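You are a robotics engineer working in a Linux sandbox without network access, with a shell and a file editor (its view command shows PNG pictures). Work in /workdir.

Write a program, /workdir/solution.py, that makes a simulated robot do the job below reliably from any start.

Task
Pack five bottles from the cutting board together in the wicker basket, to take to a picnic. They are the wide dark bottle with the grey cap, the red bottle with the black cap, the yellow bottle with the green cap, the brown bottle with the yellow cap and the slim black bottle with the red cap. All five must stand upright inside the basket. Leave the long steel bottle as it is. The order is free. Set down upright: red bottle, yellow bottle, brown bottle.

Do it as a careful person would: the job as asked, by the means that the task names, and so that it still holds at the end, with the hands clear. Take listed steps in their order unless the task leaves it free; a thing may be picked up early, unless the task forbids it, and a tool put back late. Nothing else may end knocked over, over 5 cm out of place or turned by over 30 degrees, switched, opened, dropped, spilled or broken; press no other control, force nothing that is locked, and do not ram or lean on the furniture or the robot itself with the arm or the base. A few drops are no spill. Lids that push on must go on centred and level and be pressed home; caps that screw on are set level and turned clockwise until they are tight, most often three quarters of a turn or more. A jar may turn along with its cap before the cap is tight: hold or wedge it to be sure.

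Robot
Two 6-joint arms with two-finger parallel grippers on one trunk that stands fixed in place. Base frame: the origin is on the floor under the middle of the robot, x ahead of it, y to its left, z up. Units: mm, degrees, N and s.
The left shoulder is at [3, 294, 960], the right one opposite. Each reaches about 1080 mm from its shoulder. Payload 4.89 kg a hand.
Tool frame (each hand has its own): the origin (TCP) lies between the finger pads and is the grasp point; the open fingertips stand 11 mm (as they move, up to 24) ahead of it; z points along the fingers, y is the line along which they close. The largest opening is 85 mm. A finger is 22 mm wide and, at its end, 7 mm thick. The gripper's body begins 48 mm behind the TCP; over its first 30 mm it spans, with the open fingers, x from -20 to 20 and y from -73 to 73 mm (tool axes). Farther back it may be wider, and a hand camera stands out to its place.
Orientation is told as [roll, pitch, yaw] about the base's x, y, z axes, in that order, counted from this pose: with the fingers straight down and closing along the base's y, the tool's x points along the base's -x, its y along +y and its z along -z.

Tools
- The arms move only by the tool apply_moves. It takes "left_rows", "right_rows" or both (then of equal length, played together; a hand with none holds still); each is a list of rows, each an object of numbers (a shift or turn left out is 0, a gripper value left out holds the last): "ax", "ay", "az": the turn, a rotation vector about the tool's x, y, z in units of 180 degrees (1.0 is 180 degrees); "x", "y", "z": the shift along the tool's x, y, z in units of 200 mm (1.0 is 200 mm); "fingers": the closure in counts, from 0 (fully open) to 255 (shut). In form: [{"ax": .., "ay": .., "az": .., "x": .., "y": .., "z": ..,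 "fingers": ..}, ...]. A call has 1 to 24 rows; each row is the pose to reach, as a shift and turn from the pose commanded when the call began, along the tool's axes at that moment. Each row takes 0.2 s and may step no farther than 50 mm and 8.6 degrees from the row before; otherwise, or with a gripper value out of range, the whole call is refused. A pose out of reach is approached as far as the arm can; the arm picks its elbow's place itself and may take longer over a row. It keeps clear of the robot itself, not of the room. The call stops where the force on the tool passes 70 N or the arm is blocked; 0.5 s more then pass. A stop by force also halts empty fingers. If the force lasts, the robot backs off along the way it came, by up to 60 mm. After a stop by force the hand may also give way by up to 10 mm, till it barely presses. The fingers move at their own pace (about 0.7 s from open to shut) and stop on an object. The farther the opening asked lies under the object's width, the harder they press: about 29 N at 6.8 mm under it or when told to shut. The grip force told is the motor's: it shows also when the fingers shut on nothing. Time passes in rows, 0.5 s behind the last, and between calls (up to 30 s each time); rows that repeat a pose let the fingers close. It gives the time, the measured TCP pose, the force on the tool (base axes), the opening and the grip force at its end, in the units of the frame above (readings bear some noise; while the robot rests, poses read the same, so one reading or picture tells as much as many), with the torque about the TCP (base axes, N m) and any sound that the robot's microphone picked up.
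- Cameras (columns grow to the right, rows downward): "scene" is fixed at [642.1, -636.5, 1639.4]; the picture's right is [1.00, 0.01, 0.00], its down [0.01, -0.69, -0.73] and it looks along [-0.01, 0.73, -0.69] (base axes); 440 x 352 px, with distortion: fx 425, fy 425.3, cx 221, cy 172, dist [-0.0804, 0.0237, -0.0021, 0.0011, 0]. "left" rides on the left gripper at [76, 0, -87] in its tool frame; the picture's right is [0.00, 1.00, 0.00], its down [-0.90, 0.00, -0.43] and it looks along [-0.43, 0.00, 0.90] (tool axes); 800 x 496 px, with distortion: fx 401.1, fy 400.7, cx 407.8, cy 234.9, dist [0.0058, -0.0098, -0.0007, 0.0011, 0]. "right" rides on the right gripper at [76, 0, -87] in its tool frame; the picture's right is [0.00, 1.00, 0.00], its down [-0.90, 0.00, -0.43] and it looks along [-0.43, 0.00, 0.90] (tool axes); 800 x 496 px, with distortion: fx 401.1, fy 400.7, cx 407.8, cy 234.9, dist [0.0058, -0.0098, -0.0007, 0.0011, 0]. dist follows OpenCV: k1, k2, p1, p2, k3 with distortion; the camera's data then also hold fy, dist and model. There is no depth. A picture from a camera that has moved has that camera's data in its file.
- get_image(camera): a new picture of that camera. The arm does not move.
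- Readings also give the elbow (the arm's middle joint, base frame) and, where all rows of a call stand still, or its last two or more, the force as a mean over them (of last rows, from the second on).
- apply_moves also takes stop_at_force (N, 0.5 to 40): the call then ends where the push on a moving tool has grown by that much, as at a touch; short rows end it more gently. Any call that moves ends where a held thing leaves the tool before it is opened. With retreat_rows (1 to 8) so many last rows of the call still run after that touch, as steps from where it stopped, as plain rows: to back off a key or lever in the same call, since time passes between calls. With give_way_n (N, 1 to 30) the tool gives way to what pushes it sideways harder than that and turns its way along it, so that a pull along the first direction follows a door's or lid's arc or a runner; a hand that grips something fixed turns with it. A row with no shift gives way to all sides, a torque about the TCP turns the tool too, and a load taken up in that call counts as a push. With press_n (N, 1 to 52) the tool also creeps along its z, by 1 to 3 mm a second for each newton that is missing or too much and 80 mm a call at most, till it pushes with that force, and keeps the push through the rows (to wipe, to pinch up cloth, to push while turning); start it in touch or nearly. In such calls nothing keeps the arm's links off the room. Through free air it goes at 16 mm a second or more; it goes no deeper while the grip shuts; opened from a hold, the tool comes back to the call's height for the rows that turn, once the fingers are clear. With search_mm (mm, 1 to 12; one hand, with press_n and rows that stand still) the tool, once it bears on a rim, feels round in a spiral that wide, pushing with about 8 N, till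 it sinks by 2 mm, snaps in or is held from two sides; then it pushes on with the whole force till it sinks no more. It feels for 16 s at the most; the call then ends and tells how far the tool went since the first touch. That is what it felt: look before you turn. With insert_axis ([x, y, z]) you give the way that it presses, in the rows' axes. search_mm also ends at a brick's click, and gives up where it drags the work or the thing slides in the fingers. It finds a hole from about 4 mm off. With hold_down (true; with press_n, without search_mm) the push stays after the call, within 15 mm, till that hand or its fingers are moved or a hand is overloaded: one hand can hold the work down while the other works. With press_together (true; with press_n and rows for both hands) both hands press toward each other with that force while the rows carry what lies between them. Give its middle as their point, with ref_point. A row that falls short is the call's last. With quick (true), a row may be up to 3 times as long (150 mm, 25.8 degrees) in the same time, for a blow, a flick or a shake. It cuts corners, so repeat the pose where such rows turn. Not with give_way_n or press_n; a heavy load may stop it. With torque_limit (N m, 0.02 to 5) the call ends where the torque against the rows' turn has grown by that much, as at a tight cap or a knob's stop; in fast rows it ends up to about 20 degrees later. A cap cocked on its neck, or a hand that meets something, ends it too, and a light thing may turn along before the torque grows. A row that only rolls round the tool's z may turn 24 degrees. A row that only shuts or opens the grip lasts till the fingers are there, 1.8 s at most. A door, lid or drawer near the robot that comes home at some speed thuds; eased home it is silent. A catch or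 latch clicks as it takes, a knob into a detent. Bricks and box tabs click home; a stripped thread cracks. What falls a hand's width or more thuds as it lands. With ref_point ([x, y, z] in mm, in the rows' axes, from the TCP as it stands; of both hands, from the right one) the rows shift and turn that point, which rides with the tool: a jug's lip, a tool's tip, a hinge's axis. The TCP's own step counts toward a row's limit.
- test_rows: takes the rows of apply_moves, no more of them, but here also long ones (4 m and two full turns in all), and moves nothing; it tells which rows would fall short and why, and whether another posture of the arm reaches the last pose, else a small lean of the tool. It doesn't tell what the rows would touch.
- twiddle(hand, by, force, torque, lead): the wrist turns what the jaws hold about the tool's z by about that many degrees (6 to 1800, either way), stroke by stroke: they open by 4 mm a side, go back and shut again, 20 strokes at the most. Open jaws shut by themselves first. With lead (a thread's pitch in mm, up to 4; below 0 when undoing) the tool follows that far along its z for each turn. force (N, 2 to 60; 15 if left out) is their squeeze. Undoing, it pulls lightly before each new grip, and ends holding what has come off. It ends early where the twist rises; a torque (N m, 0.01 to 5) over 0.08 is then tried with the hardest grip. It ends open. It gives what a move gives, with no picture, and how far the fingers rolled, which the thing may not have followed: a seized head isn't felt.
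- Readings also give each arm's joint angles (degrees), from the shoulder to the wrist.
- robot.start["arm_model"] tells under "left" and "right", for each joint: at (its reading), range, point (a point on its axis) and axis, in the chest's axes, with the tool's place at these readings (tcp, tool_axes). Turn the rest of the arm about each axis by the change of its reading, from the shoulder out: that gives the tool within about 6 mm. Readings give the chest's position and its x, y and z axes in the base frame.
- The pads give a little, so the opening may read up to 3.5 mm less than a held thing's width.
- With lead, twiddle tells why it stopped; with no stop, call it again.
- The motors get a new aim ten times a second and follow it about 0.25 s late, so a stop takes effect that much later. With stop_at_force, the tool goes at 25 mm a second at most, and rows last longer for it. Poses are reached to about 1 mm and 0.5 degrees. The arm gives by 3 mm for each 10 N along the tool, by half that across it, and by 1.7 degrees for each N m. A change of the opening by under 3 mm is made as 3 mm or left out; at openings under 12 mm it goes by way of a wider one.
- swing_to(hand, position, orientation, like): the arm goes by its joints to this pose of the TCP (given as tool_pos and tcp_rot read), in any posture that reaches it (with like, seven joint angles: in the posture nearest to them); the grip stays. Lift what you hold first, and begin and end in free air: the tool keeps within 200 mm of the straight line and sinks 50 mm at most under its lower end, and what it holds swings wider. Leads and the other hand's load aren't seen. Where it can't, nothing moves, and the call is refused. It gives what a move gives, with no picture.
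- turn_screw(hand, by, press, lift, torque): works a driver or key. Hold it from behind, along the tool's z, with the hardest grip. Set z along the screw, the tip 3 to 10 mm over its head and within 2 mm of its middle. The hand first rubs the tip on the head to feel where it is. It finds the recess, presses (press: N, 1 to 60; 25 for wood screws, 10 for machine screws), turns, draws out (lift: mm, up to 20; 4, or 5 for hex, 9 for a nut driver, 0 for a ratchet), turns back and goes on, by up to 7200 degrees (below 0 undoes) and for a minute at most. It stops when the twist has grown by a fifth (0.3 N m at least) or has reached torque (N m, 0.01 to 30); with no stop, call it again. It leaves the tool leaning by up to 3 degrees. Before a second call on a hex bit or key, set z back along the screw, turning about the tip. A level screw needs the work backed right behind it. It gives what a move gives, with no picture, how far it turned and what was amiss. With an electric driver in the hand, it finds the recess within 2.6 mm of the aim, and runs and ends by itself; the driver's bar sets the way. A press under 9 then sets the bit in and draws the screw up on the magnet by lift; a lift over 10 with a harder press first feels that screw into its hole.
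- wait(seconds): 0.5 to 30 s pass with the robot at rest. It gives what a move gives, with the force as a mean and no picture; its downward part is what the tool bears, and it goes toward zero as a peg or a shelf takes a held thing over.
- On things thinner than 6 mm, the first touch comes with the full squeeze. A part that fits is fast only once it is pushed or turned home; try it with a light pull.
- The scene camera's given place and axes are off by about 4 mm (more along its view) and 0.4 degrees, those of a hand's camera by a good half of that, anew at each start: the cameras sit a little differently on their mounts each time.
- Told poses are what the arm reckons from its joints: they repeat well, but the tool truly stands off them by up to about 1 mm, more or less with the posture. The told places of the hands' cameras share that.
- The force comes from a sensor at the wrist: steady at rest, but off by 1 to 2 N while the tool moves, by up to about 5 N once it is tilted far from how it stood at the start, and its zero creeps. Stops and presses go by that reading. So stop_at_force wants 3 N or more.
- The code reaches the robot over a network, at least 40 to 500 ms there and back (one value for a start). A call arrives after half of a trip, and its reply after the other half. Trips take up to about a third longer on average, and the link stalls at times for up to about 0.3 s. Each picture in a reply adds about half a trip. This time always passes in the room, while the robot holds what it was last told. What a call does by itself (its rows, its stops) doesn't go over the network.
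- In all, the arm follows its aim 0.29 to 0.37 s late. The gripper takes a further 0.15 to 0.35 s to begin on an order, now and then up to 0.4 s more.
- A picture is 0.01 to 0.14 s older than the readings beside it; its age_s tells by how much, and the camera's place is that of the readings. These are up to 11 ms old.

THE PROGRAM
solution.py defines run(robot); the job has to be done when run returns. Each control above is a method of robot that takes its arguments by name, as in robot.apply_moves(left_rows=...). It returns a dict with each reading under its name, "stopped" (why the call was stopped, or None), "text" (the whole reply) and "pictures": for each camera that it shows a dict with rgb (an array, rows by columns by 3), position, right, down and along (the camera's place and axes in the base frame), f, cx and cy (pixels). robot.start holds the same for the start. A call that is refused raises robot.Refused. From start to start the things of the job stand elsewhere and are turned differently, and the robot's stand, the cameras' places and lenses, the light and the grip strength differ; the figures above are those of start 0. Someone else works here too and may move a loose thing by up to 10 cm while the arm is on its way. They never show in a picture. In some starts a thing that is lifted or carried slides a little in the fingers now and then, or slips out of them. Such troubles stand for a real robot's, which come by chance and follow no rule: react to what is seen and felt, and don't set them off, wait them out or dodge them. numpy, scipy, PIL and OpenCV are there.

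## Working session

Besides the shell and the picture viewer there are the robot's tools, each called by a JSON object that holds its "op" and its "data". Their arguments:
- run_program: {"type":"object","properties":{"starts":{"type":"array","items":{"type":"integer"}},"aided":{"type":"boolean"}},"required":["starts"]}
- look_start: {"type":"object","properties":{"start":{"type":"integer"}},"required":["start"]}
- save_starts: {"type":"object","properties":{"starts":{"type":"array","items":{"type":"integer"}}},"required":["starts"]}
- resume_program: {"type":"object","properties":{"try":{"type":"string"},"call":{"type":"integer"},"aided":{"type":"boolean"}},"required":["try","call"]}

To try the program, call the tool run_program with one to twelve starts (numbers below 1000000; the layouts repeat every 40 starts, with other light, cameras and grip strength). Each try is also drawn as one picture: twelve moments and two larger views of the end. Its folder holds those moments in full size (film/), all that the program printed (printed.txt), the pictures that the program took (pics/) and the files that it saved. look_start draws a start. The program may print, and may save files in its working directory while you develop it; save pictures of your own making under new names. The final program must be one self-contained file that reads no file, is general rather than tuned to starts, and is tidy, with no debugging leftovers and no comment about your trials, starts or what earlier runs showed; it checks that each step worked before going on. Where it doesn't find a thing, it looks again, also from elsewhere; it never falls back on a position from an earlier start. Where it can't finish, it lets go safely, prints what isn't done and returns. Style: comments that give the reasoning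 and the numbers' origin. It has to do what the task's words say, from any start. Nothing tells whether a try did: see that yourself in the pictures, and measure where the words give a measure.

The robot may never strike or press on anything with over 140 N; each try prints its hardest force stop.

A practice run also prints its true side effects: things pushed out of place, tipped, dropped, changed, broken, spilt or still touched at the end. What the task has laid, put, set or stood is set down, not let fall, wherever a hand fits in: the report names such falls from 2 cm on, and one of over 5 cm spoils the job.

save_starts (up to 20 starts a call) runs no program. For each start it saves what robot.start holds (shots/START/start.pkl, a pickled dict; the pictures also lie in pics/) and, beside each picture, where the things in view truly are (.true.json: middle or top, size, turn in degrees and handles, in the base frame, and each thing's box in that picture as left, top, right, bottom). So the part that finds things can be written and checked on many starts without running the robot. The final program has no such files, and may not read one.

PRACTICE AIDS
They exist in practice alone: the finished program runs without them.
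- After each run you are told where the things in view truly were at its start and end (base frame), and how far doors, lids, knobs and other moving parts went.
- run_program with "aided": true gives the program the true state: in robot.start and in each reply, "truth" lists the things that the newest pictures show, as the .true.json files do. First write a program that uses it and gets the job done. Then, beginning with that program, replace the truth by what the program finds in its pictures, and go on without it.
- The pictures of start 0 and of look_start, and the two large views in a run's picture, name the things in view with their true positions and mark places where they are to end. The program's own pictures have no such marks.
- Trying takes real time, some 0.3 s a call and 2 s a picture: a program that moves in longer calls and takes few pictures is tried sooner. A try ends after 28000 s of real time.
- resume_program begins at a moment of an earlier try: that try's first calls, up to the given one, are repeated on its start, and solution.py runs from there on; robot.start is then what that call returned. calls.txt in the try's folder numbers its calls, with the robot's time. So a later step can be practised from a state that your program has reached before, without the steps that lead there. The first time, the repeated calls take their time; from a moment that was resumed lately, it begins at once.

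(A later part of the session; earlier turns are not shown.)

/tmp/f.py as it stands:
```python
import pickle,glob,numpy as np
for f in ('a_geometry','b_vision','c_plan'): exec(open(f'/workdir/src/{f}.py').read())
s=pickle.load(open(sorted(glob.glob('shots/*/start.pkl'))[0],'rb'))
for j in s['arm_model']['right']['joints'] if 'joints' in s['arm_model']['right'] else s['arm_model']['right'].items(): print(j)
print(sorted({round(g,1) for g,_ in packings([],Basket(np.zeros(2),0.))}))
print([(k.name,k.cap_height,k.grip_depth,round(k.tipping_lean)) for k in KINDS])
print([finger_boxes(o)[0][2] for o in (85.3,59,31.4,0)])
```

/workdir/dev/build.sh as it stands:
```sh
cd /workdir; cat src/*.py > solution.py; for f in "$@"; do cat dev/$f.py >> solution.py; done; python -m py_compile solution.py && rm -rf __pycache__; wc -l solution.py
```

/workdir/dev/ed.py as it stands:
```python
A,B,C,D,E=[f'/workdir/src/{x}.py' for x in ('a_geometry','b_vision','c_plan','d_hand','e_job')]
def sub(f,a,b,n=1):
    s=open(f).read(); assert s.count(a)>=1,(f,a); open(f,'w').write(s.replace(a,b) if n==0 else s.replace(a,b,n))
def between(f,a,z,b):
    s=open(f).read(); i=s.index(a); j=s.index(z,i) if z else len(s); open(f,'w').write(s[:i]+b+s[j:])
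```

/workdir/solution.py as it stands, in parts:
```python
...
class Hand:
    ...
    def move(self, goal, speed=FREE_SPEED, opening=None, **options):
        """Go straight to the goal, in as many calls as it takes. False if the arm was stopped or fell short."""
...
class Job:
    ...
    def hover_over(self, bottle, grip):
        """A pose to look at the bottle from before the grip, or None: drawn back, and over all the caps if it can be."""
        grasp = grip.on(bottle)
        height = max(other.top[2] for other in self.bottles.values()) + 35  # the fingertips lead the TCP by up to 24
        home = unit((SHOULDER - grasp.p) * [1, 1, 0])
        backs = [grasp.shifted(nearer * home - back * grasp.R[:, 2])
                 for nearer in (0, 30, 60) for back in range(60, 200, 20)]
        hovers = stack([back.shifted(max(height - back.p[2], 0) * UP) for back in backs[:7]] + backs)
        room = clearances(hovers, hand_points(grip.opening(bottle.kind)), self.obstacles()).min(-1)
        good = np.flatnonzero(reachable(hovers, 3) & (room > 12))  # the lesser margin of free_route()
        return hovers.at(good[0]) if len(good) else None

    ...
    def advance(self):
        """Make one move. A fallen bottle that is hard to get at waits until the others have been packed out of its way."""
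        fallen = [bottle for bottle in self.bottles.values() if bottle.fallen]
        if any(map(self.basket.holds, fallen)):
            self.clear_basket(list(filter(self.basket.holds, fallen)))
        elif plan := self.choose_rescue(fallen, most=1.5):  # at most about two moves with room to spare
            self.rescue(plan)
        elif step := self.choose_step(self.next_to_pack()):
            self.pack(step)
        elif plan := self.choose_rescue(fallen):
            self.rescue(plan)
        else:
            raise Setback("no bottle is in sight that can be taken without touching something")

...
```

```bash
cd /workdir && cat src/b_vision.py
```

```text
# ======================================================================================================================
# Seeing. The shapes are known, so a thing is found by drawing its outline into the pictures at many poses and scoring,
# from 0 to 1, how well edges and colours agree. Colours only narrow the search; the edges give the place.
# ======================================================================================================================

# Each colour as ranges of (hue, saturation, value), read off the things. They are wide enough for a colour cast, and
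# further ranges cover the same paint in deep shade or washed out by the light.
COLOURS = {
    "green": [((80, 150), (0.25, 1), (0.06, 1))],
    "yellow": [((38, 66), (0.5, 1), (0.15, 1)), ((42, 66), (0.26, 1), (0.95, 1))],
    "red": [((-12, 9), (0.6, 1), (0.1, 1)), ((-12, 7), (0.3, 1), (0.8, 1))],
    "brown": [((14, 31), (0.9, 1), (0.12, 1))],
    "black": [((-180, 180), (0, 1), (0, 0.16)), ((-180, 180), (0, 0.45), (0, 0.3))],
    "dull": [((-180, 180), (0, 1), (0, 0.14)), ((-180, 180), (0, 0.45), (0, 0.4)), ((-180, 180), (0, 0.15), (0, 1))],
    "grey": [((-180, 180), (0, 0.42), (0.2, 1))],
    "violet": [((-140, -8), (0.15, 1), (0.04, 1))],
    "wood": [((14, 32), (0.6, 1), (0.1, 1))],
    "wicker": [((31, 42), (0.52, 0.88), (0.25, 1))],
}

# A clean edge scores about 0.6 to 0.8 (see View.contrast), wood grain and labels about 0.1 to 0.2; these lie between.
CAP_MATCH = 0.3  # a cap, by one picture
RIM_MATCH, RIM_GONE = 0.33, 0.25  # the basket is found above the first, and is missed below the second
FAIR_MATCH, CLEAR_MATCH = 0.5, 0.72  # a whole bottle: it is there; it is there beyond the need to try other poses


def ramp(value, zero, one):
    """0 at `zero`, 1 at `one`, straight between them and level beyond."""
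    return np.clip((value - zero) / (one - zero), 0, 1)


def mean(values, weights, least=1e-6):
    """Weighted mean over the last axis. Where the weights sum to less than `least`, it fades to 0."""
    return (values * weights).sum(-1) / np.maximum(weights.sum(-1), least)


def plane(middle, half, step, z):
    """A level square grid of points."""
    x, y = np.meshgrid(*(m + np.arange(-half, half + step / 2, step) for m in middle[:2]), indexing="ij")
    return np.stack([x, y, np.full_like(x, z)], -1)


class View:
    """A picture of the hand camera, to be read at points of the room."""

    FAR = 2000  # depth of a pixel with nothing known in it

    def __init__(self, picture, pose, opening):
        self.position = np.array(picture["position"], float)
        lens = np.array([[picture["f"], 0, picture["cx"]], [0, picture["fy"], picture["cy"]], [0, 0, 1.0]])
        self.matrix = lens @ np.array([picture["right"], picture["down"], picture["along"]])
        rgb = cv2.undistort(np.asarray(picture["rgb"], np.float32) / 255, lens, np.array(picture["dist"], float))
        rgb = cv2.GaussianBlur(rgb, (0, 0), 0.8)  # evens out the grain
        # In logarithms an edge is as strong in shade as in light; the offset keeps noise in the dark from counting.
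        self.tones = np.log(rgb + 0.06)
        self.hsv = cv2.cvtColor(rgb, cv2.COLOR_RGB2HSV)
        self.hsv[..., 0] = (self.hsv[..., 0] + 180) % 360 - 180  # so that red is not split in two
        self.pose, self.opening, self.focal_length, self.maps = pose, opening, picture["f"], {}
        # How far each pixel sees. The picture's border and the fingers show nothing of the room.
        self.depth = np.zeros(rgb.shape[:2], np.float32)
        self.depth[4:-4, 4:-4] = self.FAR
        for x, y, z in finger_boxes(opening):
            for side in (1, -1):
                in_front = np.maximum(z, -70)  # what lies farther back is out of the camera's sight
                corners = np.array(list(itertools.product(x, y, in_front))) * [1, side, 1]
                self.hide(pose.p + corners @ pose.R.T)

    def pixels(self, points):
        seen = (points - self.position) @ self.matrix.T
        return np.clip(seen[..., :2] / np.maximum(seen[..., 2:], 1), -3000, 3000).astype(np.float32)

    def pixel_size(self, point):
        return np.linalg.norm(point - self.position) / self.focal_length

    def read(self, image, points):
        pixels = self.pixels(points)
        values = cv2.remap(image, pixels.reshape(-1, *pixels.shape[-2:]), None, cv2.INTER_LINEAR)
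        return values.reshape(*points.shape[:-1], *image.shape[2:])

    def hide(self, points):
        """Leave out the part of the picture that these points span."""
        cv2.fillConvexPoly(self.depth, cv2.convexHull(self.pixels(points)).astype(np.int32), 0)

    def among(self, things):
        """This view, knowing that these things hide what is behind them. Discs of 6 mm close up their surfaces."""
        view = copy.copy(self)
        view.depth = np.full_like(self.depth, self.FAR)
        points = np.vstack([np.empty((0, 3)), *(thing.surface() for thing in things)])
        distances = np.linalg.norm(points - self.position, axis=1)
        order = np.argsort(-distances)
        for pixel, distance in zip(self.pixels(points[order]).astype(int).tolist(), distances[order]):
            cv2.circle(view.depth, pixel, int(6 * self.focal_length / distance), distance, -1)
        view.depth = np.minimum(view.depth, self.depth)
        return view

    def shows(self, points):
        """1 for a point in sight, else 0. A thing has to be 15 mm nearer to hide it, so that none hides itself."""
        return 1.0 * (self.read(self.depth, points) > np.linalg.norm(points - self.position, axis=-1) - 15)

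    def colour(self, name):
        """An image of how much each pixel has this colour: 1 within its ranges, fading softly beyond them."""
        if name not in self.maps:
            shares = []
            for ranges in COLOURS[name]:
                low, high = np.array(ranges, np.float32).T
                soft = np.array([5, 0.1, np.clip(0.4 * max(low[2], high[2] % 1), 0.01, 0.15)], np.float32)
                shares.append(np.clip(1 + np.minimum(self.hsv - low, high - self.hsv) / soft, 0, 1).prod(-1))
            self.maps[name] = np.max(shares, 0)
        return self.maps[name]

    def contrast(self, points, across):
        """Strength of an edge through the points. It levels off, so that one glaring spot can't outweigh an outline."""
        step = np.linalg.norm(self.read(self.tones, points + across) - self.read(self.tones, points - across), axis=-1)
        return step / (step + 0.35)


def finger_offset(view):
    """How far to the tool's -y the camera truly sits from its told place.

    The fingers are mirror images about the TCP, so half the shift between their edges is the camera's sideways error.
    That is the error that matters, since it would put one finger onto the cap.
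    """
    y, z = np.meshgrid(view.opening / 2 + np.arange(-4, 13, 0.1), np.arange(-14.0, 6))
    edges = []
    for side in (1, -1):
        face = view.pose.p + np.stack([np.full_like(y, 11), side * y, z], -1) @ view.pose.R.T  # the side facing it
        edges.append(np.median(np.diff(view.read(view.tones, face).mean(-1)), 0))
    return (np.correlate(*edges, "full").argmax() - len(edges[0]) + 1) * 0.1 / 2


# ---- The board and the basket

def strongest_place(views, colour, middle, half, z, kernels):
    """Map a colour onto a level 4 mm grid, and tell which of the patterns fits it best, where, and how well."""
    places = plane(middle, half, 4.0, z)
    evidence = sum((view.read(view.colour(colour), places) - 0.4) * view.shows(places) for view in views)
    scores = np.array([cv2.filter2D(evidence, -1, kernel.astype(np.float32), borderType=cv2.BORDER_CONSTANT)
                       for kernel in kernels])
    which, *cell = np.unravel_index(scores.argmax(), scores.shape)
    return which, places[tuple(cell)][:2], scores.max() / len(views)


def find_board(views, middle):
    """The board's middle and score (0.5 at best): wood in a band inside its edge, none in a band outside."""
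    beyond = rounded_box(plane([0, 0], 240, 4.0, 0)[..., :2], BOARD_HALF)
    kernel = np.where(np.abs(beyond) < 30, -np.sign(beyond), 0.0)
    _, board, score = strongest_place(views, "wood", middle, 480, BOARD_Z, [kernel / np.abs(kernel).sum()])
    return board, score


def rim_match(view, poses, probe):
    """Score and share in sight of the rim at each (x, y, yaw): a wicker band, brighter than what is on either side."""
    line = np.c_[Basket(np.zeros(2), 0.0).ring(RIM_RADIUS, 90), np.zeros(90)]
    turns = Rotation.from_euler("z", -poses[:, 2:], degrees=True).as_matrix()
    points = line @ turns + np.c_[poses[:, :2], np.full(len(poses), RIM_Z)][:, None]
    across = unit(np.cross(np.roll(points, 1, 1) - np.roll(points, -1, 1), view.position - points))
    bright = view.tones[..., :2].mean(-1)  # red and green: the wicker is yellow
    edges = 0
    for side in (across, -across):
        step = (view.read(bright, points + (RIM_RADIUS - probe) * side)
                - view.read(bright, points + (RIM_RADIUS + probe) * side))
        edges = edges + np.maximum(step, 0) / (np.abs(step) + 0.3) / 2
    seen = view.shows(points)
    return mean(edges * (0.3 + 0.7 * view.read(view.colour("wicker"), points)), seen), seen.mean(-1)


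def refit_basket(views, basket, trust=0.0):
    """The basket fitted to its rim on ever finer grids, with its score and the share of the rim in sight.

    `trust` is the score it costs to stray from the given place, per square mm, so that a short stretch of rim can't
    drag the fit away. A degree counts as 6 mm, since a basket that is nudged slides rather than turns.
    """
    pose = first = np.array([*basket.middle, basket.yaw])
    grid = np.array(list(itertools.product(np.arange(-3.0, 4), repeat=3))) * [1, 1, 0.7]
    for step, probe in ((2.0, 2.5), (0.7, 1.3), (0.25, 1.3)):
        poses = pose + step * grid
        evidence = sum(np.prod(rim_match(view, poses, probe), 0) for view in views)
        pose = poses[(evidence - trust * np.square((poses - first) * [1, 1, 6]).sum(1)).argmax()]
    scores, seen = np.moveaxis([rim_match(view, pose[None], 2.5) for view in views], 0, -1)[:, 0]
    return Basket(pose[:2], pose[2]), mean(scores, seen), seen.max()


def find_basket(views, board):
    """Search the board and its surroundings for a narrow ring of wicker at the rim's height, turned any way."""
    yaws, cells = np.arange(0.0, 180, 5), plane([0, 0], 140, 4.0, 0)
    kernels = []
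    for yaw in yaws:
        aside = np.abs(Basket(np.zeros(2), yaw).depth_inside(cells) + RIM_RADIUS)
        kernels.append((aside < 5) - 0.5 * (np.abs(aside - 13) < 5))
    which, middle, _ = strongest_place(views, "wicker", board, 360, RIM_Z, kernels)
    return refit_basket(views, Basket(middle, yaws[which]))


# ---- Standing bottles, by their caps

class Aspect:
    """How a batch of bottles stands to a camera, each in a frame at its top: z its axis, x toward the camera."""

    def __init__(self, view, tops, axes):
        self.tops, toward = tops, view.position - tops
        side = unit(np.cross(axes, toward) + [1e-6, 0, 0])
        self.frame = np.stack([np.cross(side, axes), side, np.broadcast_to(axes, side.shape)], -2)
        self.camera = np.einsum("nij,nj->ni", self.frame, toward)[:, None]

    def place(self, points):
        """Points given in those frames, in the base frame."""
        return self.tops[:, None] + points @ self.frame


def cap_match(view, kind, aspect, probe):
    """Score and share in sight of each cap: an edge all round, probed so many mm to each side, its colour within."""
    spokes = heading(np.arange(5.0, 360, 10))
    # From above, the outline is the lower rim where the cap's wall faces the camera, and elsewhere the upper rim.
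    # From below it is the other way round, and from the side it is both.
    above = aspect.camera[..., 2]
    facing = (aspect.camera * spokes).sum(-1) > kind.cap_radius
    lower = np.where(above > 0, facing, np.where(above < -kind.cap_height, ~facing, np.arange(36) % 2 == 0))
    outline = kind.cap_radius * spokes - kind.cap_height * lower[..., None] * UP
    seen = view.shows(aspect.place(outline + 1.5 * spokes))
    fill = view.read(view.colour(kind.cap_colour), aspect.place(0.7 * outline - 0.15 * kind.cap_height * UP))
    edge = view.contrast(aspect.place(outline), probe * spokes @ aspect.frame)
    return mean(edge * (0.4 + 0.6 * fill), seen) * ramp(mean(fill, seen), 0, 0.7), seen.mean(-1)


def body_match(view, kind, aspect):
    """Whether the shoulder under each cap has the body's colour. It is above the label and shows over the rim."""
    angle, height = (a.ravel() for a in np.meshgrid(np.arange(15.0, 360, 30), np.linspace(0.58, 0.82, 4) * kind.height))
    skin = kind.radius_at(height)[:, None] * heading(angle) + (height - kind.height)[:, None] * UP
    slope = (kind.radius_at(height - 3) - kind.radius_at(height + 3)) / 6
    rays = unit(aspect.camera - skin)
    shown = np.maximum((rays * (heading(angle) + slope[:, None] * UP)).sum(-1), 0)
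    for level in (0, -kind.cap_height):  # leave out what the cap hides
        crossing = skin + rays * (level - skin[:, 2:]) / np.maximum(rays[..., 2:], 1e-3)
        shown *= np.linalg.norm(crossing[..., :2], axis=-1) > kind.cap_radius + 2
    shown *= view.shows(aspect.place(skin))
    fill = view.read(view.colour(kind.body_colour), aspect.place(skin))
    # Half of it in colour is enough, as it shines; a shoulder that is wholly hidden gets the benefit of the doubt.
    return ramp(((fill * shown).sum(-1) + 0.3) / (shown.sum(-1) + 0.6), 0.05, 0.55)


class Sighting(NamedTuple):
    bottle: Bottle
    cap: float
    body: float
    seen: float


def sight(view, bottle, reach=7.5):
    """The best place for a standing bottle within `reach` of the given one, to 0.3 mm, with its scores."""
    kind, top = bottle.kind, bottle.top
    for half, step, probe in ((reach, 1.5, 1.5), (1.5, 0.3, 0.7)):
        tops = plane(top, half, step, top[2]).reshape(-1, 3)
        scores, seen = cap_match(view, kind, Aspect(view, tops, bottle.axis), probe)
        top = tops[np.argmax(scores * ramp(seen, 0.2, 0.6))]
    aspect = Aspect(view, top[None], bottle.axis)
    score, seen = cap_match(view, kind, aspect, max(1.0, 1.8 * view.pixel_size(top)))  # blur spans about two pixels
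    return Sighting(Bottle(kind, top, bottle.axis), score[0], body_match(view, kind, aspect)[0], seen[0])


def confirm(view, bottle, others=(), reach=12):
    """The bottle as this view shows it near where it is expected; False if it isn't there; None if it is hidden."""
    ray = bottle.top + np.arange(20, 200, 8)[:, None] * unit(view.position - bottle.top)
    if any(other.distance(ray).min() < bottle.kind.cap_radius for other in others if other.kind is not bottle.kind):
        return None
    found = sight(view, bottle, reach)
    if found.cap * max(found.body, 0.7) > CAP_MATCH and found.seen > 0.6:  # where it is expected, the cap will do
        return found.bottle
    in_sight = cap_match(view, bottle.kind, Aspect(view, bottle.top[None], bottle.axis), 1.0)[1][0]
    return False if in_sight > 0.9 else None


def slide_in_hand(view, bottle):
    """How far an upright bottle has slid down between the fingers, to about 6 mm: its cap then looks smaller."""
    top = bottle.top
    for half, step, drops, probe in ((4, 1.0, np.arange(-4, 31, 1.5), 1.0), (1, 0.25, np.arange(-3, 3.1, 0.5), 0.5)):
        tops = np.vstack([plane(top, half, step, top[2] - drop).reshape(-1, 3) for drop in drops])
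        scores, seen = cap_match(view, bottle.kind, Aspect(view, tops, bottle.axis), probe)
        top = tops[np.argmax(scores * ramp(seen, 0.2, 0.5))]  # the pads cover up to half of the outline
    return bottle.top[2] - top[2]


def likely_standing(view, kind, board, basket):
    """Up to three places where one view suggests this bottle: the cap's colour with the body's near by, then edges."""
    tops = plane(board, 260, 2.5, BOARD_Z + kind.height)
    tops[basket.depth_inside(tops) > 0, 2] = BASKET_FLOOR_Z + kind.height
    cap = cv2.blur(view.read(view.colour(kind.cap_colour), tops), (7, 7))
    body = cv2.blur(view.read(view.colour(kind.body_colour), tops - 0.25 * kind.height * UP), (3, 3))
    reach = 2 * int(kind.radius / 2.5) + 3
    tops = tops[(cap > 0.5) & (cv2.dilate(body, np.ones((reach, reach))) > 0.3)]
    if not len(tops):
        return []
    aspect = Aspect(view, tops, UP)
    scores, seen = cap_match(view, kind, aspect, 1.5)
    scores *= body_match(view, kind, aspect) * (seen > 0.6)
    found = []
    while len(found) < 3 and scores.max() > 0.2:
        found.append(Bottle(kind, tops[scores.argmax()], UP))
        scores[np.linalg.norm(tops - found[-1].top, axis=1) < 14] = 0  # within a cap's radius it is the same one
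    return found


def find_standing(views, kind, board, basket):
    """The bottle, if two views show its cap at one place. A lookalike at another height shifts between views."""
    best, best_score = None, CAP_MATCH
    for guess in [guess for view in views for guess in likely_standing(view, kind, board, basket)]:
        sightings = sorted((s for s in (sight(view, guess) for view in views) if s.seen > 0.6),
                           key=lambda s: -s.cap * s.body)
        if len(sightings) > 1 and sightings[1].cap * sightings[1].body > best_score:
            best_score = sightings[1].cap * sightings[1].body
            best = Bottle(kind, np.mean([s.bottle.top for s in sightings[:2]], 0), UP)
    return best


# ---- Bottles in any pose, by their whole outline in several views

def wall_match(view, kind, aspect, probe):
    """Score and share in sight of the edges along both flanks, where the line of sight grazes the bottle."""
    heights = np.tile(np.linspace(0.06, 0.94, 12) * (kind.height - kind.cap_height), 2)
    radii = kind.radius_at(heights)
    ahead = np.minimum(radii / np.maximum(aspect.camera[..., 0], 1), 1)
    outward = np.stack([ahead, np.repeat([1, -1], 12) * np.sqrt(1 - ahead ** 2), 0 * ahead], -1)
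    points = aspect.place(radii[:, None] * outward + (heights - kind.height)[:, None] * UP)
    seen = view.shows(points) * (ahead < 0.8)  # seen end on, it has no flanks
    return mean(view.contrast(points, probe * outward @ aspect.frame), seen), seen.mean(-1)


def fill_match(view, kind, aspect):
    """Share in the body's colour, and share in sight, of the side that faces the camera."""
    angle, height = (a.ravel() for a in np.meshgrid([-55.0, -20, 20, 55], np.linspace(0.06, 0.8, 8) * kind.height))
    points = aspect.place(kind.radius_at(height)[:, None] * heading(angle) + (height - kind.height)[:, None] * UP)
    seen = view.shows(points)
    return mean(view.read(view.colour(kind.body_colour), points), seen), seen.mean(-1)


def pose_match(views, kind, tops, axes, probe):
    """Score of each pose over all views. Cap and flanks both have to fit; colour counts less, as a label covers it."""
    parts = []
    for view in views:
        aspect = Aspect(view, tops, axes)
        step = max(probe, 1.5 * view.pixel_size(tops[0]))
        parts.append([cap_match(view, kind, aspect, step), wall_match(view, kind, aspect, step),
                      fill_match(view, kind, aspect)])
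    scores, seen = np.transpose(parts, (2, 1, 3, 0))
    cap, wall, fill = mean(scores, seen, 0.3 * len(views))
    return np.sqrt(cap * (0.15 + wall)) * (0.5 + 0.5 * ramp(fill, 0, 0.5) + 0.2 * fill)


def implausibility(kind, tops, axes, basket, others):
    """Score to take off for poses that no bottle rests in: inside another thing, off the floor, or leaning on nothing.

    It comes to about 0.1 for 10 to 15 mm of such error: enough to decide between poses that look alike.
    """
    heights = np.linspace(kind.radius, kind.height - 12, 6)
    spine = tops[:, None] + (heights - kind.height)[:, None] * axes[:, None]
    gaps = np.min([(thing.distance(spine) - kind.radius_at(heights)).min(-1) for thing in (basket, *others)], 0)
    floor = np.where(basket.depth_inside(tops - kind.height * axes) > 0, BASKET_FLOOR_Z, BOARD_Z)
    lowest = Bottle(kind, tops, axes).lowest - floor
    lean = np.degrees(np.arccos(axes[:, 2]))
    unpropped = np.minimum(np.minimum(lean, np.abs(lean - 90)), np.maximum(gaps - 2, 0))
    return 0.012 * np.maximum(-gaps - 3, 0) + 0.006 * (np.minimum(np.abs(lowest), 20) + np.minimum(unpropped, 15))


def fit_pose(views, guess, basket, others, spread=1.0):
    """Refine a pose by scattering poses round the best so far, from 7 mm and 9 degrees down to a sixteenth of that."""
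    random = np.random.default_rng(0)
    # It is turned about its shoulder, the part that the pictures fix best.
    kind, pivot, axis = guess.kind, guess.top - 0.25 * guess.kind.height * guess.axis, guess.axis
    for size in spread * np.geomspace(1, 0.06, 9):
        shifts, turns = random.normal(size=(2, 200, 3)) * size * np.linspace(0, 1, 200)[:, None] ** 0.5
        axes = unit(axis + 0.16 * turns)
        pivots = pivot + 7 * shifts
        # Within 8 degrees of level and close to the floor, it lies flat on it.
        rest = basket.floor(pivot) + kind.radius
        lying = (np.abs(axes[:, 2]) < 0.14) & (pivots[:, 2] < rest + 15)
        axes[lying], pivots[lying, 2] = unit(axes[lying] * [1, 1, 0]), rest
        tops = pivots + 0.25 * kind.height * axes
        scores = pose_match(views, kind, tops, axes, 3 * size) - implausibility(kind, tops, axes, basket, others)
        best = np.argsort(-scores)[:4]
        pivot, axis = pivots[best].mean(0), unit(axes[best].mean(0))
    return Bottle(kind, pivot + 0.25 * kind.height * axis, axis), scores.max()


def best_fit(views, kind, tops, axes, promise, basket, others):
    """Of poses tabled by place and axis, score the most promising, refine six distinct ones and give the best."""
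    chosen = np.unravel_index(np.argsort(-promise, None)[:6000], promise.shape)
    tops, axes = tops[chosen], axes[chosen[1]]
    # These poses are coarse, so the edges are probed widely and overlaps count half.
    scores = pose_match(views, kind, tops, axes, 4.0) - 0.5 * implausibility(kind, tops, axes, basket, others)
    fits = []
    for _ in range(6):
        best = scores.argmax()
        fits.append(fit_pose(views, Bottle(kind, tops[best], axes[best]), basket, others))
        scores[np.linalg.norm(tops - tops[best], axis=1) + 60 * np.linalg.norm(axes - axes[best], axis=1) < 25] = -9
    return max(fits, key=lambda fit: fit[1])


def share_of(colour, views, points):
    """How much each point has this colour in the views that show it; it takes two views to count in full."""
    flat = points.reshape(len(points), -1, 3)
    shares = np.stack([view.read(view.colour(colour), flat) for view in views], -1)
    seen = np.stack([view.shows(flat) for view in views], -1)
    return mean(shares, seen, 1.5).reshape(points.shape[:-1])


def find_steel(views, board, basket, others):
    """The steel bottle, which lies on the board: a long colourless stretch, at any place and heading."""
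    views = [view.among([basket, *others]) for view in views]
    axes = heading(np.arange(0.0, 360, 10))
    middles = plane(board, 180, 7.0, BOARD_Z + STEEL.radius).reshape(-1, 1, 3)
    spines = middles[:, :, None] + np.linspace(-100, 100, 5)[:, None] * axes[:, None]
    on_board = [np.abs(middles[..., :2] + end * axes[:, :2] - board) < BOARD_HALF for end in (-90, 90)]
    promise = share_of("dull", views, spines).mean(-1) * np.all(on_board, (0, -1))
    return best_fit(views, STEEL, middles + STEEL.height / 2 * axes, axes, promise, basket, others)


def find_any_way_up(views, kind, board, basket, others):
    """A bottle that may lie or lean: cells of space in the cap's colour, with a line of the body's colour from them."""
    views = [view.among([basket, *others]) for view in views]
    step = 7.0  # under half a cap's radius
    cells = np.stack([plane(board, 280, step, z) for z in np.arange(BOARD_Z - 10, BOARD_Z + 200, step)], 2)
    vacant = np.min([thing.distance(cells) for thing in (basket, *others)], 0) > 5
    cap, body = (uniform_filter(vacant * share_of(colour, views, cells), 3)
                 for colour in (kind.cap_colour, kind.body_colour))
    caps = np.array(np.unravel_index(np.argsort(-cap * maximum_filter(body, 15), None)[:6000], cap.shape)).T
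    # 300 axes, spread evenly by the golden angle from upright to a little below level.
    rise = 1 - np.arange(300) / 260
    axes = np.sqrt(1 - rise ** 2)[:, None] * heading(137.5 * np.arange(300)) + rise[:, None] * UP
    along = np.array([0.2, 0.3, 0.45, 0.8]) * kind.height  # from the cap to places above and below the label
    spine = caps[:, None, None] - np.round(along[:, None] * axes[:, None] / step).astype(int)
    filled = np.pad(body, 25)[tuple(np.moveaxis(spine + 25, -1, 0))].mean(-1)
    tops = cells[tuple(caps.T)][:, None] + kind.cap_height / 2 * axes
    # It reaches down to the board, or at most to the counter beside it.
    lowest = Bottle(kind, tops, axes).lowest - BOARD_Z
    promise = cap[tuple(caps.T)][:, None] * (filled + 0.1) * (lowest > -26) * (1 - 0.3 * ramp(lowest, 12, 30))
    return best_fit(views, kind, tops, axes, promise, basket, others)


def find_bottles(views, board, basket, confirmed):
    """All of the five that the views show, by kind, and the steel bottle. `confirmed` holds caps already found."""
    def standing_match(bottle):
        others = [other for other in standing.values() if other and other is not bottle]
        among = [view.among([basket, *others]) for view in views]
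        return pose_match(among, bottle.kind, bottle.top[None], UP[None], 0)[0]

    # A cap at the right height does not prove that its bottle is upright, so the whole outline has to agree.
    standing = {kind: confirmed.get(kind) or find_standing(views, kind, board, basket) for kind in KINDS}
    scores = {kind: standing_match(bottle) if bottle else 0 for kind, bottle in standing.items()}
    found = {kind: basket.stand(standing[kind]) for kind in KINDS if scores[kind] > CLEAR_MATCH}
    steel = find_steel(views, board, basket, found.values())[0]

    # The rest are searched in every pose: twice over, since each one found explains what hides the others.
    for kind in 2 * sorted(KINDS, key=lambda kind: -scores[kind]):
        if kind in found:
            continue
        others = [steel, *found.values()]
        fits = [find_any_way_up(views, kind, board, basket, others)]
        if standing[kind]:
            fits.append(fit_pose([view.among([basket, *others]) for view in views], standing[kind], basket, others))
        bottle, score = max(fits, key=lambda fit: fit[1])
        # A free pose always fits a little better than the upright one, so it has to win by a margin.
        if bottle.lean > kind.tipping_lean and score > max(FAIR_MATCH, scores[kind] + 0.06):
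            found[kind] = bottle
        elif max(scores[kind], score) > FAIR_MATCH:
            found[kind] = basket.stand(standing[kind] if scores[kind] > FAIR_MATCH else bottle)

    # Where a bottle, taken as upright, would stand 7 mm or more inside another thing, one of them must be leaning.
    suspects = []
    for kind, bottle in found.items():
        others = [steel, *(other for other in found.values() if other is not bottle)]
        if not bottle.fallen and implausibility(kind, bottle.top[None], UP[None], basket, others)[0] > 0.05:
            suspects.append(find_any_way_up(views, kind, board, basket, others))
    bottle, score = max(suspects, key=lambda fit: fit[1], default=(None, 0))
    if score > FAIR_MATCH and bottle.fallen:
        found[bottle.kind] = bottle
    return found, steel
```

```bash
cd /workdir && cat src/c_plan.py
```

```text
# ======================================================================================================================
# Planning. Choices are compared by cost, where 1 is a touch: see risk(). Mere preferences get weights so small that
# they only decide between choices which all keep well clear.
# ======================================================================================================================

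FULL_OPENING = 85.3
# The opening beyond a cap's width: wide on the board, tight where the neighbours in the basket leave no more room.
WIDE, TIGHT = 24.0, 14.0
GRIP_AHEAD = 8.0  # the gripped point lies this far ahead of the TCP, so the fingertips stay above the shoulder
# Hand attitudes for standing bottles. The right shoulder is to the right of the board, so the hand points left.
TILTS = np.arange(0.0, 71, 10)
AZIMUTHS = np.arange(10.0, 141, 10)

# A bottle can slide this far down before its cap leaves the fingertips, and every carrying height allows for that.
# The heights are of its foot over the board: clear of the board, a lying bottle, the rim, the short and the tall caps.
MOST_SLIDE = 27.0
LOW, OVER_RIM = MOST_SLIDE + 5, MOST_SLIDE + 103
CARRY_LEVELS = (LOW, MOST_SLIDE + 55, OVER_RIM, MOST_SLIDE + 156, MOST_SLIDE + 186)
HARM_WEIGHT = 4e-5  # cost of a mm carried, per unit of fall_harm(): 100 mm over other bottles weigh as a 6 mm clearance


def risk(clearance):
    """Cost of passing so close to a thing. It falls off over 4 mm, about the error in a place from the pictures."""
    return np.exp(-np.minimum(clearance, 40) / 4)


class Grip(NamedTuple):
    """A way to hold a bottle, whichever way up it is."""

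    axes: np.ndarray  # the hand's axes if the bottle stood upright
    depth: float  # of the gripped point under the top of the cap
    slack: float  # opening beyond the bottle's width while the fingers come and go
    ahead: float = GRIP_AHEAD

    def on(self, bottle):
        """The hand's pose for this grip on that bottle."""
        axes = tilting(UP, bottle.axis) @ self.axes
        return Pose(bottle.top - self.depth * bottle.axis - self.ahead * axes[..., 2], axes)

    def width(self, kind):
        return round(2 * kind.radius_at(kind.height - self.depth), 1)

    def opening(self, kind):
        return min(self.width(kind) + self.slack, FULL_OPENING)

    def label(self, kind):
        """The same for grips that differ only in the side they come from."""
        return kind, self.depth, round(self.axes[2, 2], 2)


def held_width(held):
    """Width between the pads of a bottle that is given in the tool frame."""
    return round(2 * held.kind.radius_at((GRIP_AHEAD * UP - held.foot) @ held.axis), 1)


def holding(held, axes, xy, lowest):
    """The hand's pose with these axes that has the held bottle's middle over xy and its lowest point at that height."""
    turned = Pose(np.zeros(3), axes).carry(held)
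    return Pose(np.array([*(xy[:2] - turned.middle[:2]), lowest - turned.lowest]), axes)


# ---- Ways for the hand: the cheapest chain of straight legs through a set of candidate poses

class Route(NamedTuple):
    poses: list
    cost: float


def stack(poses):
    return Pose(*map(np.array, zip(*poses)))


def separations(a, b, weights=(1, 1, 1)):
    """Distance from each pose of a to each of b. A degree counts as 2 mm, which it moves the hand's body by."""
    cosines = (np.einsum("aij,bij->ab", a.R, b.R) - 1) / 2
    turns = np.degrees(np.arccos(np.clip(cosines, -1, 1)))
    return np.linalg.norm((a.p[:, None] - b.p) * weights, axis=-1) + 2 * turns


def turning_stages(start, goal):
    """The hand's axes from start to goal. A long roll is cut in stages, as the short way round may pass its stop."""
    first, last = solve_arm(stack([start, goal]))[0][:, 6]
    if abs(last - first) < 130:
        return [start.R, goal.R]
    shares = np.linspace(0, 1, 4)
    unrolled = blend(Pose(start.p, start.R @ about_z(-first)), Pose(goal.p, goal.R @ about_z(-last)), shares)
    return list(unrolled.R @ about_z(first + shares * (last - first)))


def cheapest_route(nodes, tolls, points, obstacles, margins):
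    """The route from node 0 to node 1 that keeps the tool's points clear by the first margin it can; else None.

    A leg costs its length times its toll, and 60 mm more for the stop at its end. Only the legs of the cheapest route
    are checked; a blocked one is struck out and the search repeated.
    """
    room, lengths, ends = clearances(nodes, points, obstacles), separations(nodes, nodes), nodes.at(slice(2))
    rolls = solve_arm(nodes)[0][:, 6]
    if room[1].min() < -2:  # the goal itself is blocked
        return None
    for margin in margins:
        def needed(poses):
            # Over either end the hand may be as close to a thing as at that end; sideways from there it has to gain.
            return np.minimum(margin, (room[:2] - 1.5 + 0.05 * separations(poses, ends, (1, 1, 0))[..., None]).min(1))

        @functools.cache
        def is_free(a, b):
            poses = blend(nodes.at(a), nodes.at(b), np.linspace(0, 1, int(lengths[a, b] / 12) + 3)[1:-1])
            return reachable(poses, -4).all() and (clearances(poses, points, obstacles) >= needed(poses)).all()

        usable = reachable(nodes, -3) & (room >= needed(nodes)).all(-1)
        usable[:2] = True
        usable = np.flatnonzero(usable)
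        costs = np.where(np.abs(rolls[:, None] - rolls) < 150, tolls * (lengths + 1) + 60, np.inf)[usable][:, usable]
        for _ in range(250):
            totals, following = dijkstra(costs, indices=1, return_predecessors=True)
            if np.isinf(totals[0]):
                break
            path = [0]
            while path[-1] != 1:
                path.append(following[path[-1]])
            blocked = next((leg for leg in zip(path, path[1:]) if not is_free(*usable[list(leg)])), None)
            if not blocked:
                return Route([nodes.at(i) for i in usable[path[1:]]], totals[0])
            costs[blocked] = costs[blocked[::-1]] = np.inf
    return None


def free_route(start, goal, opening, obstacles):
    """A route for the empty hand, by way of poses above, nearer to the shoulder than, and straight behind its ends."""
    nodes = [start, goal]
    for end in (start, goal):
        home = np.degrees(np.arctan2(*(SHOULDER - end.p)[1::-1]))
        backs = [0 * UP] + [far * heading(home + aside) for far in (45, 110) for aside in (0, -45, 45)]
        nodes += [end.shifted(back + rise * UP) for back in backs for rise in (0, 45, 90, 130, 170, 240)]
        nodes += [end.shifted(-back * end.R[:, 2]) for back in (35, 70, 120)]
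    highest = max(start.p, goal.p, key=lambda p: p[2])
    nodes += [Pose(highest - drop * UP, R) for R in turning_stages(start, goal) for drop in (0, 100, 170)]
    return cheapest_route(stack(nodes), 1, hand_points(opening), obstacles, (24, 12))  # wide margins: it moves fast


def harm_to(other, places, kind):
    """The part of fall_harm() for landing on another bottle, which would topple both."""
    reach = kind.radius + other.kind.radius
    return 60 * ramp(np.linalg.norm(places[..., :2] - other.middle[:2], axis=-1), reach + 4, reach - 10)


def fall_harm(places, kind, board, basket, bottles=()):
    """How bad it would be to lose a bottle with its foot at these places; 1 is low over bare board, where it stands.

    From higher up it topples, off the rim it may lodge out of reach, and near the board's edge it may be lost for good.
    """
    inside = basket.depth_inside(places)
    height = ramp(places[..., 2] - BOARD_Z, 40, 140)
    over_rim = ramp(np.abs(inside + RIM_RADIUS) - RIM_RADIUS, kind.radius + 4, kind.radius - 4)
    near_edge = ramp(rounded_box(places[..., :2] - board, BOARD_HALF), -kind.radius - 40, 0) * (inside < 0)
    return 1 + 10 * height + 20 * over_rim + 80 * near_edge * (height + 0.1) + sum(
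        harm_to(other, places, kind) for other in bottles)


def gates(kind, basket):
    """Places round the basket where a bottle can be raised to cross the rim, 14 mm off the wall."""
    return basket.ring(2 * RIM_RADIUS + kind.radius + 14, 20)


def carry_route(start, goal, held, board, basket, obstacles):
    """A route for a held bottle, in level and upright legs, as one carries a full glass: low and over clear ground."""
    ends = [pose.carry(held) for pose in (start, goal)]
    columns = [end.middle[:2] for end in ends]
    columns += [*gates(held.kind, basket), *basket.ring(-held.kind.radius - 10, 6),
                *(columns[0] + 70 * heading(np.arange(0.0, 360, 45))[:, :2])]
    places = [np.append(end.middle[:2], end.lowest) for end in ends]
    turns = [start.R, goal.R]
    for R, column, level in itertools.product(turning_stages(start, goal), columns, CARRY_LEVELS):
        places.append(np.append(column, BOARD_Z + level))
        turns.append(R)
    nodes = stack([holding(held, R, place, place[2]) for R, place in zip(turns, places)])
    places = np.array(places)
    apart = np.abs(places[:, None] - places) > 2
    a, b = np.nonzero(~apart[..., :2].any(-1) | ~apart[..., 2])  # pairs in one column or on one level
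    tolls = np.full(apart.shape[:2], np.inf)
    tolls[a, b] = fall_harm(np.linspace(places[a], places[b], 16), held.kind, board, basket,
                            [thing for thing in obstacles if isinstance(thing, Bottle)]).mean(0)
    points = np.vstack([hand_points(held_width(held)), held.surface()])
    return cheapest_route(nodes, tolls, points, obstacles, (10, 6))  # the basket has no more than 7 mm to give


# ---- Arrangements in the basket, as a local place for each kind

def packing_gaps(places, radii, count):
    """All gaps of the first `count` bottles: to every other bottle, to the walls and to the corners."""
    first, second = np.triu_indices(len(radii), 1)
    first, second = first[first < count], second[first < count]
    between = np.linalg.norm(places[first] - places[second], axis=1) - radii[first] - radii[second]
    walls = BASKET_HALF - np.abs(places[:count]) - radii[:count, None]
    corners = -rounded_box(places[:count], BASKET_HALF, BASKET_CORNER) - radii[:count]
    return np.concatenate([between, walls.ravel(), corners])


def widen_gaps(places, packed):
    """Shift the places, round the bottles already packed, to make the least gap widest. Gives that gap and them."""
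    radii = np.array([kind.radius for kind in [*places, *packed]])
    fixed = np.reshape(list(packed.values()), (-1, 2))

    def gaps(x):
        return packing_gaps(np.vstack([x[:-1].reshape(-1, 2), fixed]), radii, len(places))

    # The last unknown is the least gap. The small second term centres the bottles that have room to spare.
    x = minimize(lambda x: -x[-1] - np.minimum(gaps(x), 14).sum() / 50, np.append(list(places.values()), 0),
                 method="SLSQP", constraints={"type": "ineq", "fun": lambda x: gaps(x) - x[-1]},
                 options={"maxiter": 40, "ftol": 1e-3}).x
    return gaps(x).min(), dict(zip(places, x[:-1].reshape(-1, 2)))


def packings(bottles, basket):
    """Good arrangements of the bottles still to come, each with its least gap, given those in the basket."""
    packed = {bottle.kind: basket.local(bottle.top) for bottle in bottles}
    kinds, found = [kind for kind in KINDS if kind not in packed], []
    if not packed:
        # The roomiest pattern: the two wide ones along one wall, the three small ones in any order along the other.
        rows = np.array([[35, 23], [-50, 30], [-60, -30], [0, -37], [60, -37]])
        for small in itertools.permutations(KINDS[2:]):
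            gap, places = widen_gaps(dict(zip([*KINDS[:2], *small], rows)), {})
            found += [(gap, {kind: place * mirror for kind, place in places.items()})
                      for mirror in itertools.product((1, -1), repeat=2)]
        return found
    # The packed ones may stand anywhere, so the others are strewn into the free spots, many times over.
    random = np.random.default_rng(0)
    for _ in range(12 * len(kinds)):
        taken = dict(packed)
        for kind in kinds:
            spots = random.uniform(-1, 1, (60, 2)) * (BASKET_HALF - kind.radius - 5)
            gaps = [np.linalg.norm(spots - place, axis=1) - kind.radius - other.radius
                    for other, place in taken.items()]
            taken[kind] = spots[np.min([np.zeros(60), *gaps], 0).argmax()]
        gap, places = widen_gaps({kind: taken[kind] for kind in kinds}, packed)
        if all(max(np.linalg.norm(places[k] - other[k]) for k in kinds) > 12 for _, other in found):  # a new one
            found.append((gap, places))
    best = max(gap for gap, _ in found)
    return sorted((f for f in found if f[0] > best - 2), key=lambda f: -f[0])[:12]


def best_gap(bottles, basket):
    return max(gap for gap, _ in packings(bottles, basket))


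# ---- The order of packing, and the grips

class GraspTable:
    """The cost of each tilt (rows) and azimuth (columns) of the hand on a standing bottle's cap."""

    def __init__(self, bottle, slack, rise, fixed):
        self.grips = Grip(hand_axes(*np.meshgrid(AZIMUTHS, TILTS)), bottle.kind.grip_depth, slack)
        poses = self.grips.on(bottle)
        # The arm must reach it, also raised by `rise`, with the wrist rolled to the same side as at the lookouts.
        self.usable = reachable(poses, 6) & reachable(poses.shifted(rise * UP), 3) & (solve_arm(poses)[0][..., 6] > 0)
        self.clearance = gauge(poses.at(self.usable), hand_points(self.grips.opening(bottle.kind)))
        # Better are azimuths near the lookouts', which save turning, and poses that can be left straight upward.
        self.bias = 1e-4 * np.abs(AZIMUTHS - 55) + 0.02 * ~reachable(poses.shifted(70 * UP)) + 1e3 * ~self.usable
        self.fixed = fixed

    def costs(self, others):
        """The table, with these other bottles standing about."""
        costs = self.bias.copy()
        costs[self.usable] += sum(risk(self.clearance(thing)) for thing in [*self.fixed, *others])
        return costs

    def best_grip(self, costs, row):
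        return self.grips._replace(axes=self.grips.axes[row, costs[row].argmin()])


class DropTable(GraspTable):
    """The same for a bottle at its place in the basket, with an estimate of the harm on the way there."""

    def __init__(self, target, board, basket, fixed):
        super().__init__(target, TIGHT, OVER_RIM, fixed)
        # A hand that points toward the basket's middle has most of the rim in its camera's sight.
        self.bias += 2e-4 * (50 + heading(AZIMUTHS)[:, :2] @ (target.top[:2] - basket.middle))
        # Each way in goes up at a gate and straight across.
        starts = np.c_[gates(target.kind, basket), np.full(20, BOARD_Z + OVER_RIM)]
        self.kind, self.ways = target.kind, np.linspace(starts, [*target.top[:2], BOARD_Z + OVER_RIM], 16)
        self.lengths = np.linalg.norm(self.ways[-1] - starts, axis=1)
        self.harm = (OVER_RIM * fall_harm(starts - OVER_RIM / 2 * UP, target.kind, board, basket)
                     + self.lengths * fall_harm(self.ways, target.kind, board, basket).mean(0))

    def way_in(self, packed):
        """Cost of the best of those ways, with these bottles in the basket."""
        over = sum(harm_to(other, self.ways, self.kind).mean(0) for other in packed)
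        return HARM_WEIGHT * (self.harm + self.lengths * over).min()


class Step(NamedTuple):
    """Packing one bottle next."""

    cost: float  # of this step and the best way to go on after it
    way_in: float  # the part of that cost which is this step's estimated way over the rim
    bottle: Bottle
    pick: Grip
    drop: Grip
    places: dict  # the arrangement that it works toward


def possible_steps(waiting, packed, board, basket, fixed):
    """Every next step, over all arrangements and orders: no bottle may wall in another, outside the basket or in it."""
    picks = {bottle: GraspTable(bottle, TIGHT if basket.holds(bottle) else WIDE, LOW, fixed) for bottle in waiting}
    steps = []
    for gap, places in packings(packed, basket):
        targets = {b: Bottle.standing(b.kind, basket.world(places[b.kind]), BASKET_FLOOR_Z) for b in waiting}
        drops = {bottle: DropTable(target, board, basket, fixed) for bottle, target in targets.items()}

        @functools.cache
        def first_steps(left):
            options = []
            for bottle in left:
                rest, moved = left - {bottle}, [targets[b] for b in waiting if b not in left]
                pick, drop = (table[bottle].costs([*rest, *moved]) for table in (picks, drops))
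                way_in = drops[bottle].way_in([*packed, *moved])
                # An order ends with the cost of the gaps (about ten of them) and of any bottle it could not pack.
                after = min((step.cost for step in first_steps(rest)), default=100 * len(rest) + 10 * risk(gap))
                # The bottle stays upright, so both ends share the tilt. Near 30 degrees the camera looks straight down.
                totals = pick.min(1) + drop.min(1) + 3e-4 * np.abs(TILTS - 30) + way_in + after
                options += [Step(totals[t], way_in, bottle, picks[bottle].best_grip(pick, t),
                                 drops[bottle].best_grip(drop, t), places)
                            for t in range(len(TILTS)) if max(pick[t].min(), drop[t].min()) < risk(2)]
            return options

        steps += first_steps(frozenset(waiting))
    return steps


# ---- Standing a fallen bottle up again

class AnyGrip:
    """Every way to grip a bottle in any pose, each with the cost of the best side to come from.

    The grips are listed in the same order for every pose, so two such lists tell which serve for both ends of a move.
    """

    SLANTS = np.arange(-120.0, 121, 10)  # between the fingers and the bottle's axis

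    def __init__(self, bottle, obstacles):
        kind, bearing = bottle.kind, np.degrees(np.arctan2(bottle.axis[1], bottle.axis[0]))
        axes = hand_axes(*np.meshgrid(bearing + np.arange(0.0, 360, 15), self.SLANTS))
        depths = [kind.grip_depth, *kind.height * np.array([0.45, 0.62, 0.8])]  # the cap, and along the straight body
        self.grips, costs = [], []
        for depth, ahead in itertools.product(depths, (GRIP_AHEAD, 16)):  # the very fingertips fit into tight spots
            grip = Grip(axes, depth, TIGHT, ahead)
            poses = grip.on(bottle)
            usable = reachable(poses, 3) & reachable(poses.shifted(LOW * UP))
            room = clearances(poses.at(usable), hand_points(grip.opening(kind)), [bottle, *obstacles])
            # Held far from its centre of mass, a bottle that is not upright may swing between the pads.
            lever = abs(depth - 0.55 * kind.height) * np.sin(np.radians(bottle.lean))
            cost = np.full(usable.shape, np.inf)
            cost[usable] = np.where(room.min(-1) > 0, risk(room).sum(-1) + (lever / 120) ** 2 + ahead / 80, np.inf)
            costs.append(cost.min(1))
            self.grips += [grip._replace(axes=row[side]) for row, side in zip(axes, cost.argmin(1))]
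        self.costs = np.concatenate(costs)


def best_spots(kind, axis, board, basket, obstacles, count):
    """Distinct poses for a bottle with this axis on the board: clear of things and of the edge, and near the arm."""
    def cost(bottle):
        skin = bottle.surface()
        room = min(thing.distance(skin[skin[:, 2] > BOARD_Z + 20]).min() for thing in obstacles)  # bar the board
        inside = -rounded_box(skin[:, :2] - board, BOARD_HALF).max()
        return 10 * risk(room - 2) + 10 * risk(inside) + 1e-3 * np.linalg.norm(bottle.middle - SHOULDER)

    rest = Bottle(kind, kind.height / 2 * axis, axis)
    spots = plane(board, 170, 20.0, BOARD_Z - rest.lowest).reshape(-1, 3)
    spots, chosen = spots[basket.depth_inside(spots) < 0], []
    for score, spot in sorted((cost(Bottle(kind, spot + rest.top, axis)), tuple(spot)) for spot in spots):
        if score < 2 and all(np.linalg.norm(spot - other.middle) > 45 for other in chosen):  # 2: about 10 mm clear
            chosen.append(Bottle(kind, spot + rest.top, axis))
    return chosen[:count]


class Rescue(NamedTuple):
    """Moving a bottle from where it is to a pose on the board."""

    cost: float  # of this move and those that follow until it can be taken by its cap
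    bottle: Bottle
    pick: Grip
    drop: Grip
    target: Bottle


def possible_rescues(bottle, board, basket, obstacles):
    """Moves that stand the bottle up, or, as one grip may not serve for that, first lay it down turned another way."""
    kind, picks = bottle.kind, AnyGrip(bottle, obstacles)
    if np.isinf(picks.costs).all():
        return []
    standing = best_spots(kind, UP, board, basket, obstacles, 8)
    lying = [spot for axis in heading(np.arange(0.0, 360, 30))
             for spot in best_spots(kind, axis, board, basket, obstacles, 3)]
    drops = {target: AnyGrip(target, obstacles) for target in [*standing, *lying]}
    # What is left to do from each target, worked backward for up to two more moves at 0.5 each.
    after = dict.fromkeys(lying, np.inf)
    after.update({target: GraspTable(target, WIDE, LOW, obstacles).costs([]).min() for target in standing})
    for _ in range(2):
        to_finish = np.min([np.inf + picks.costs, *(drops[target].costs + after[target] for target in drops)], 0)
        after.update({target: 0.5 + (drops[target].costs + to_finish).min() for target in lying})
    rescues = []
    for target, table in drops.items():
        totals = picks.costs + table.costs + after[target] + 3e-4 * np.linalg.norm(target.middle - bottle.middle)
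        rescues += [Rescue(totals[row], bottle, picks.grips[row], table.grips[row], target)
                    for row in np.flatnonzero(totals < 20)]  # dearer ones end where the cap is out of reach
    return rescues
```

```bash
cd /workdir && python - <<'EOF'
import sys; sys.path.insert(0,'dev')
from ed import *
sub(E,'"""A pose to look at the bottle from before the grip, or None: drawn back, and over all the caps if it can be."""','"""A pose to look at the bottle from before the grip, or None: drawn back, if possible over all the caps."""')
sub(E,'"""Make one move. A fallen bottle that is hard to get at waits until the others have been packed out of its way."""','"""Make one move. A fallen bottle that is hard to get at waits until the others are packed out of its way."""')
EOF
sh dev/build.sh; awk 'length>120{print FILENAME":"FNR": "length}' solution.py; grep -n -i "truth\|spy\|open(\|dev.log" solution.py; cp solution.py dev/solution_final_v5.py; python -m pyflakes solution.py 2>&1 | head
```

```text
1744 solution.py
python3.13: No module named pyflakes
```

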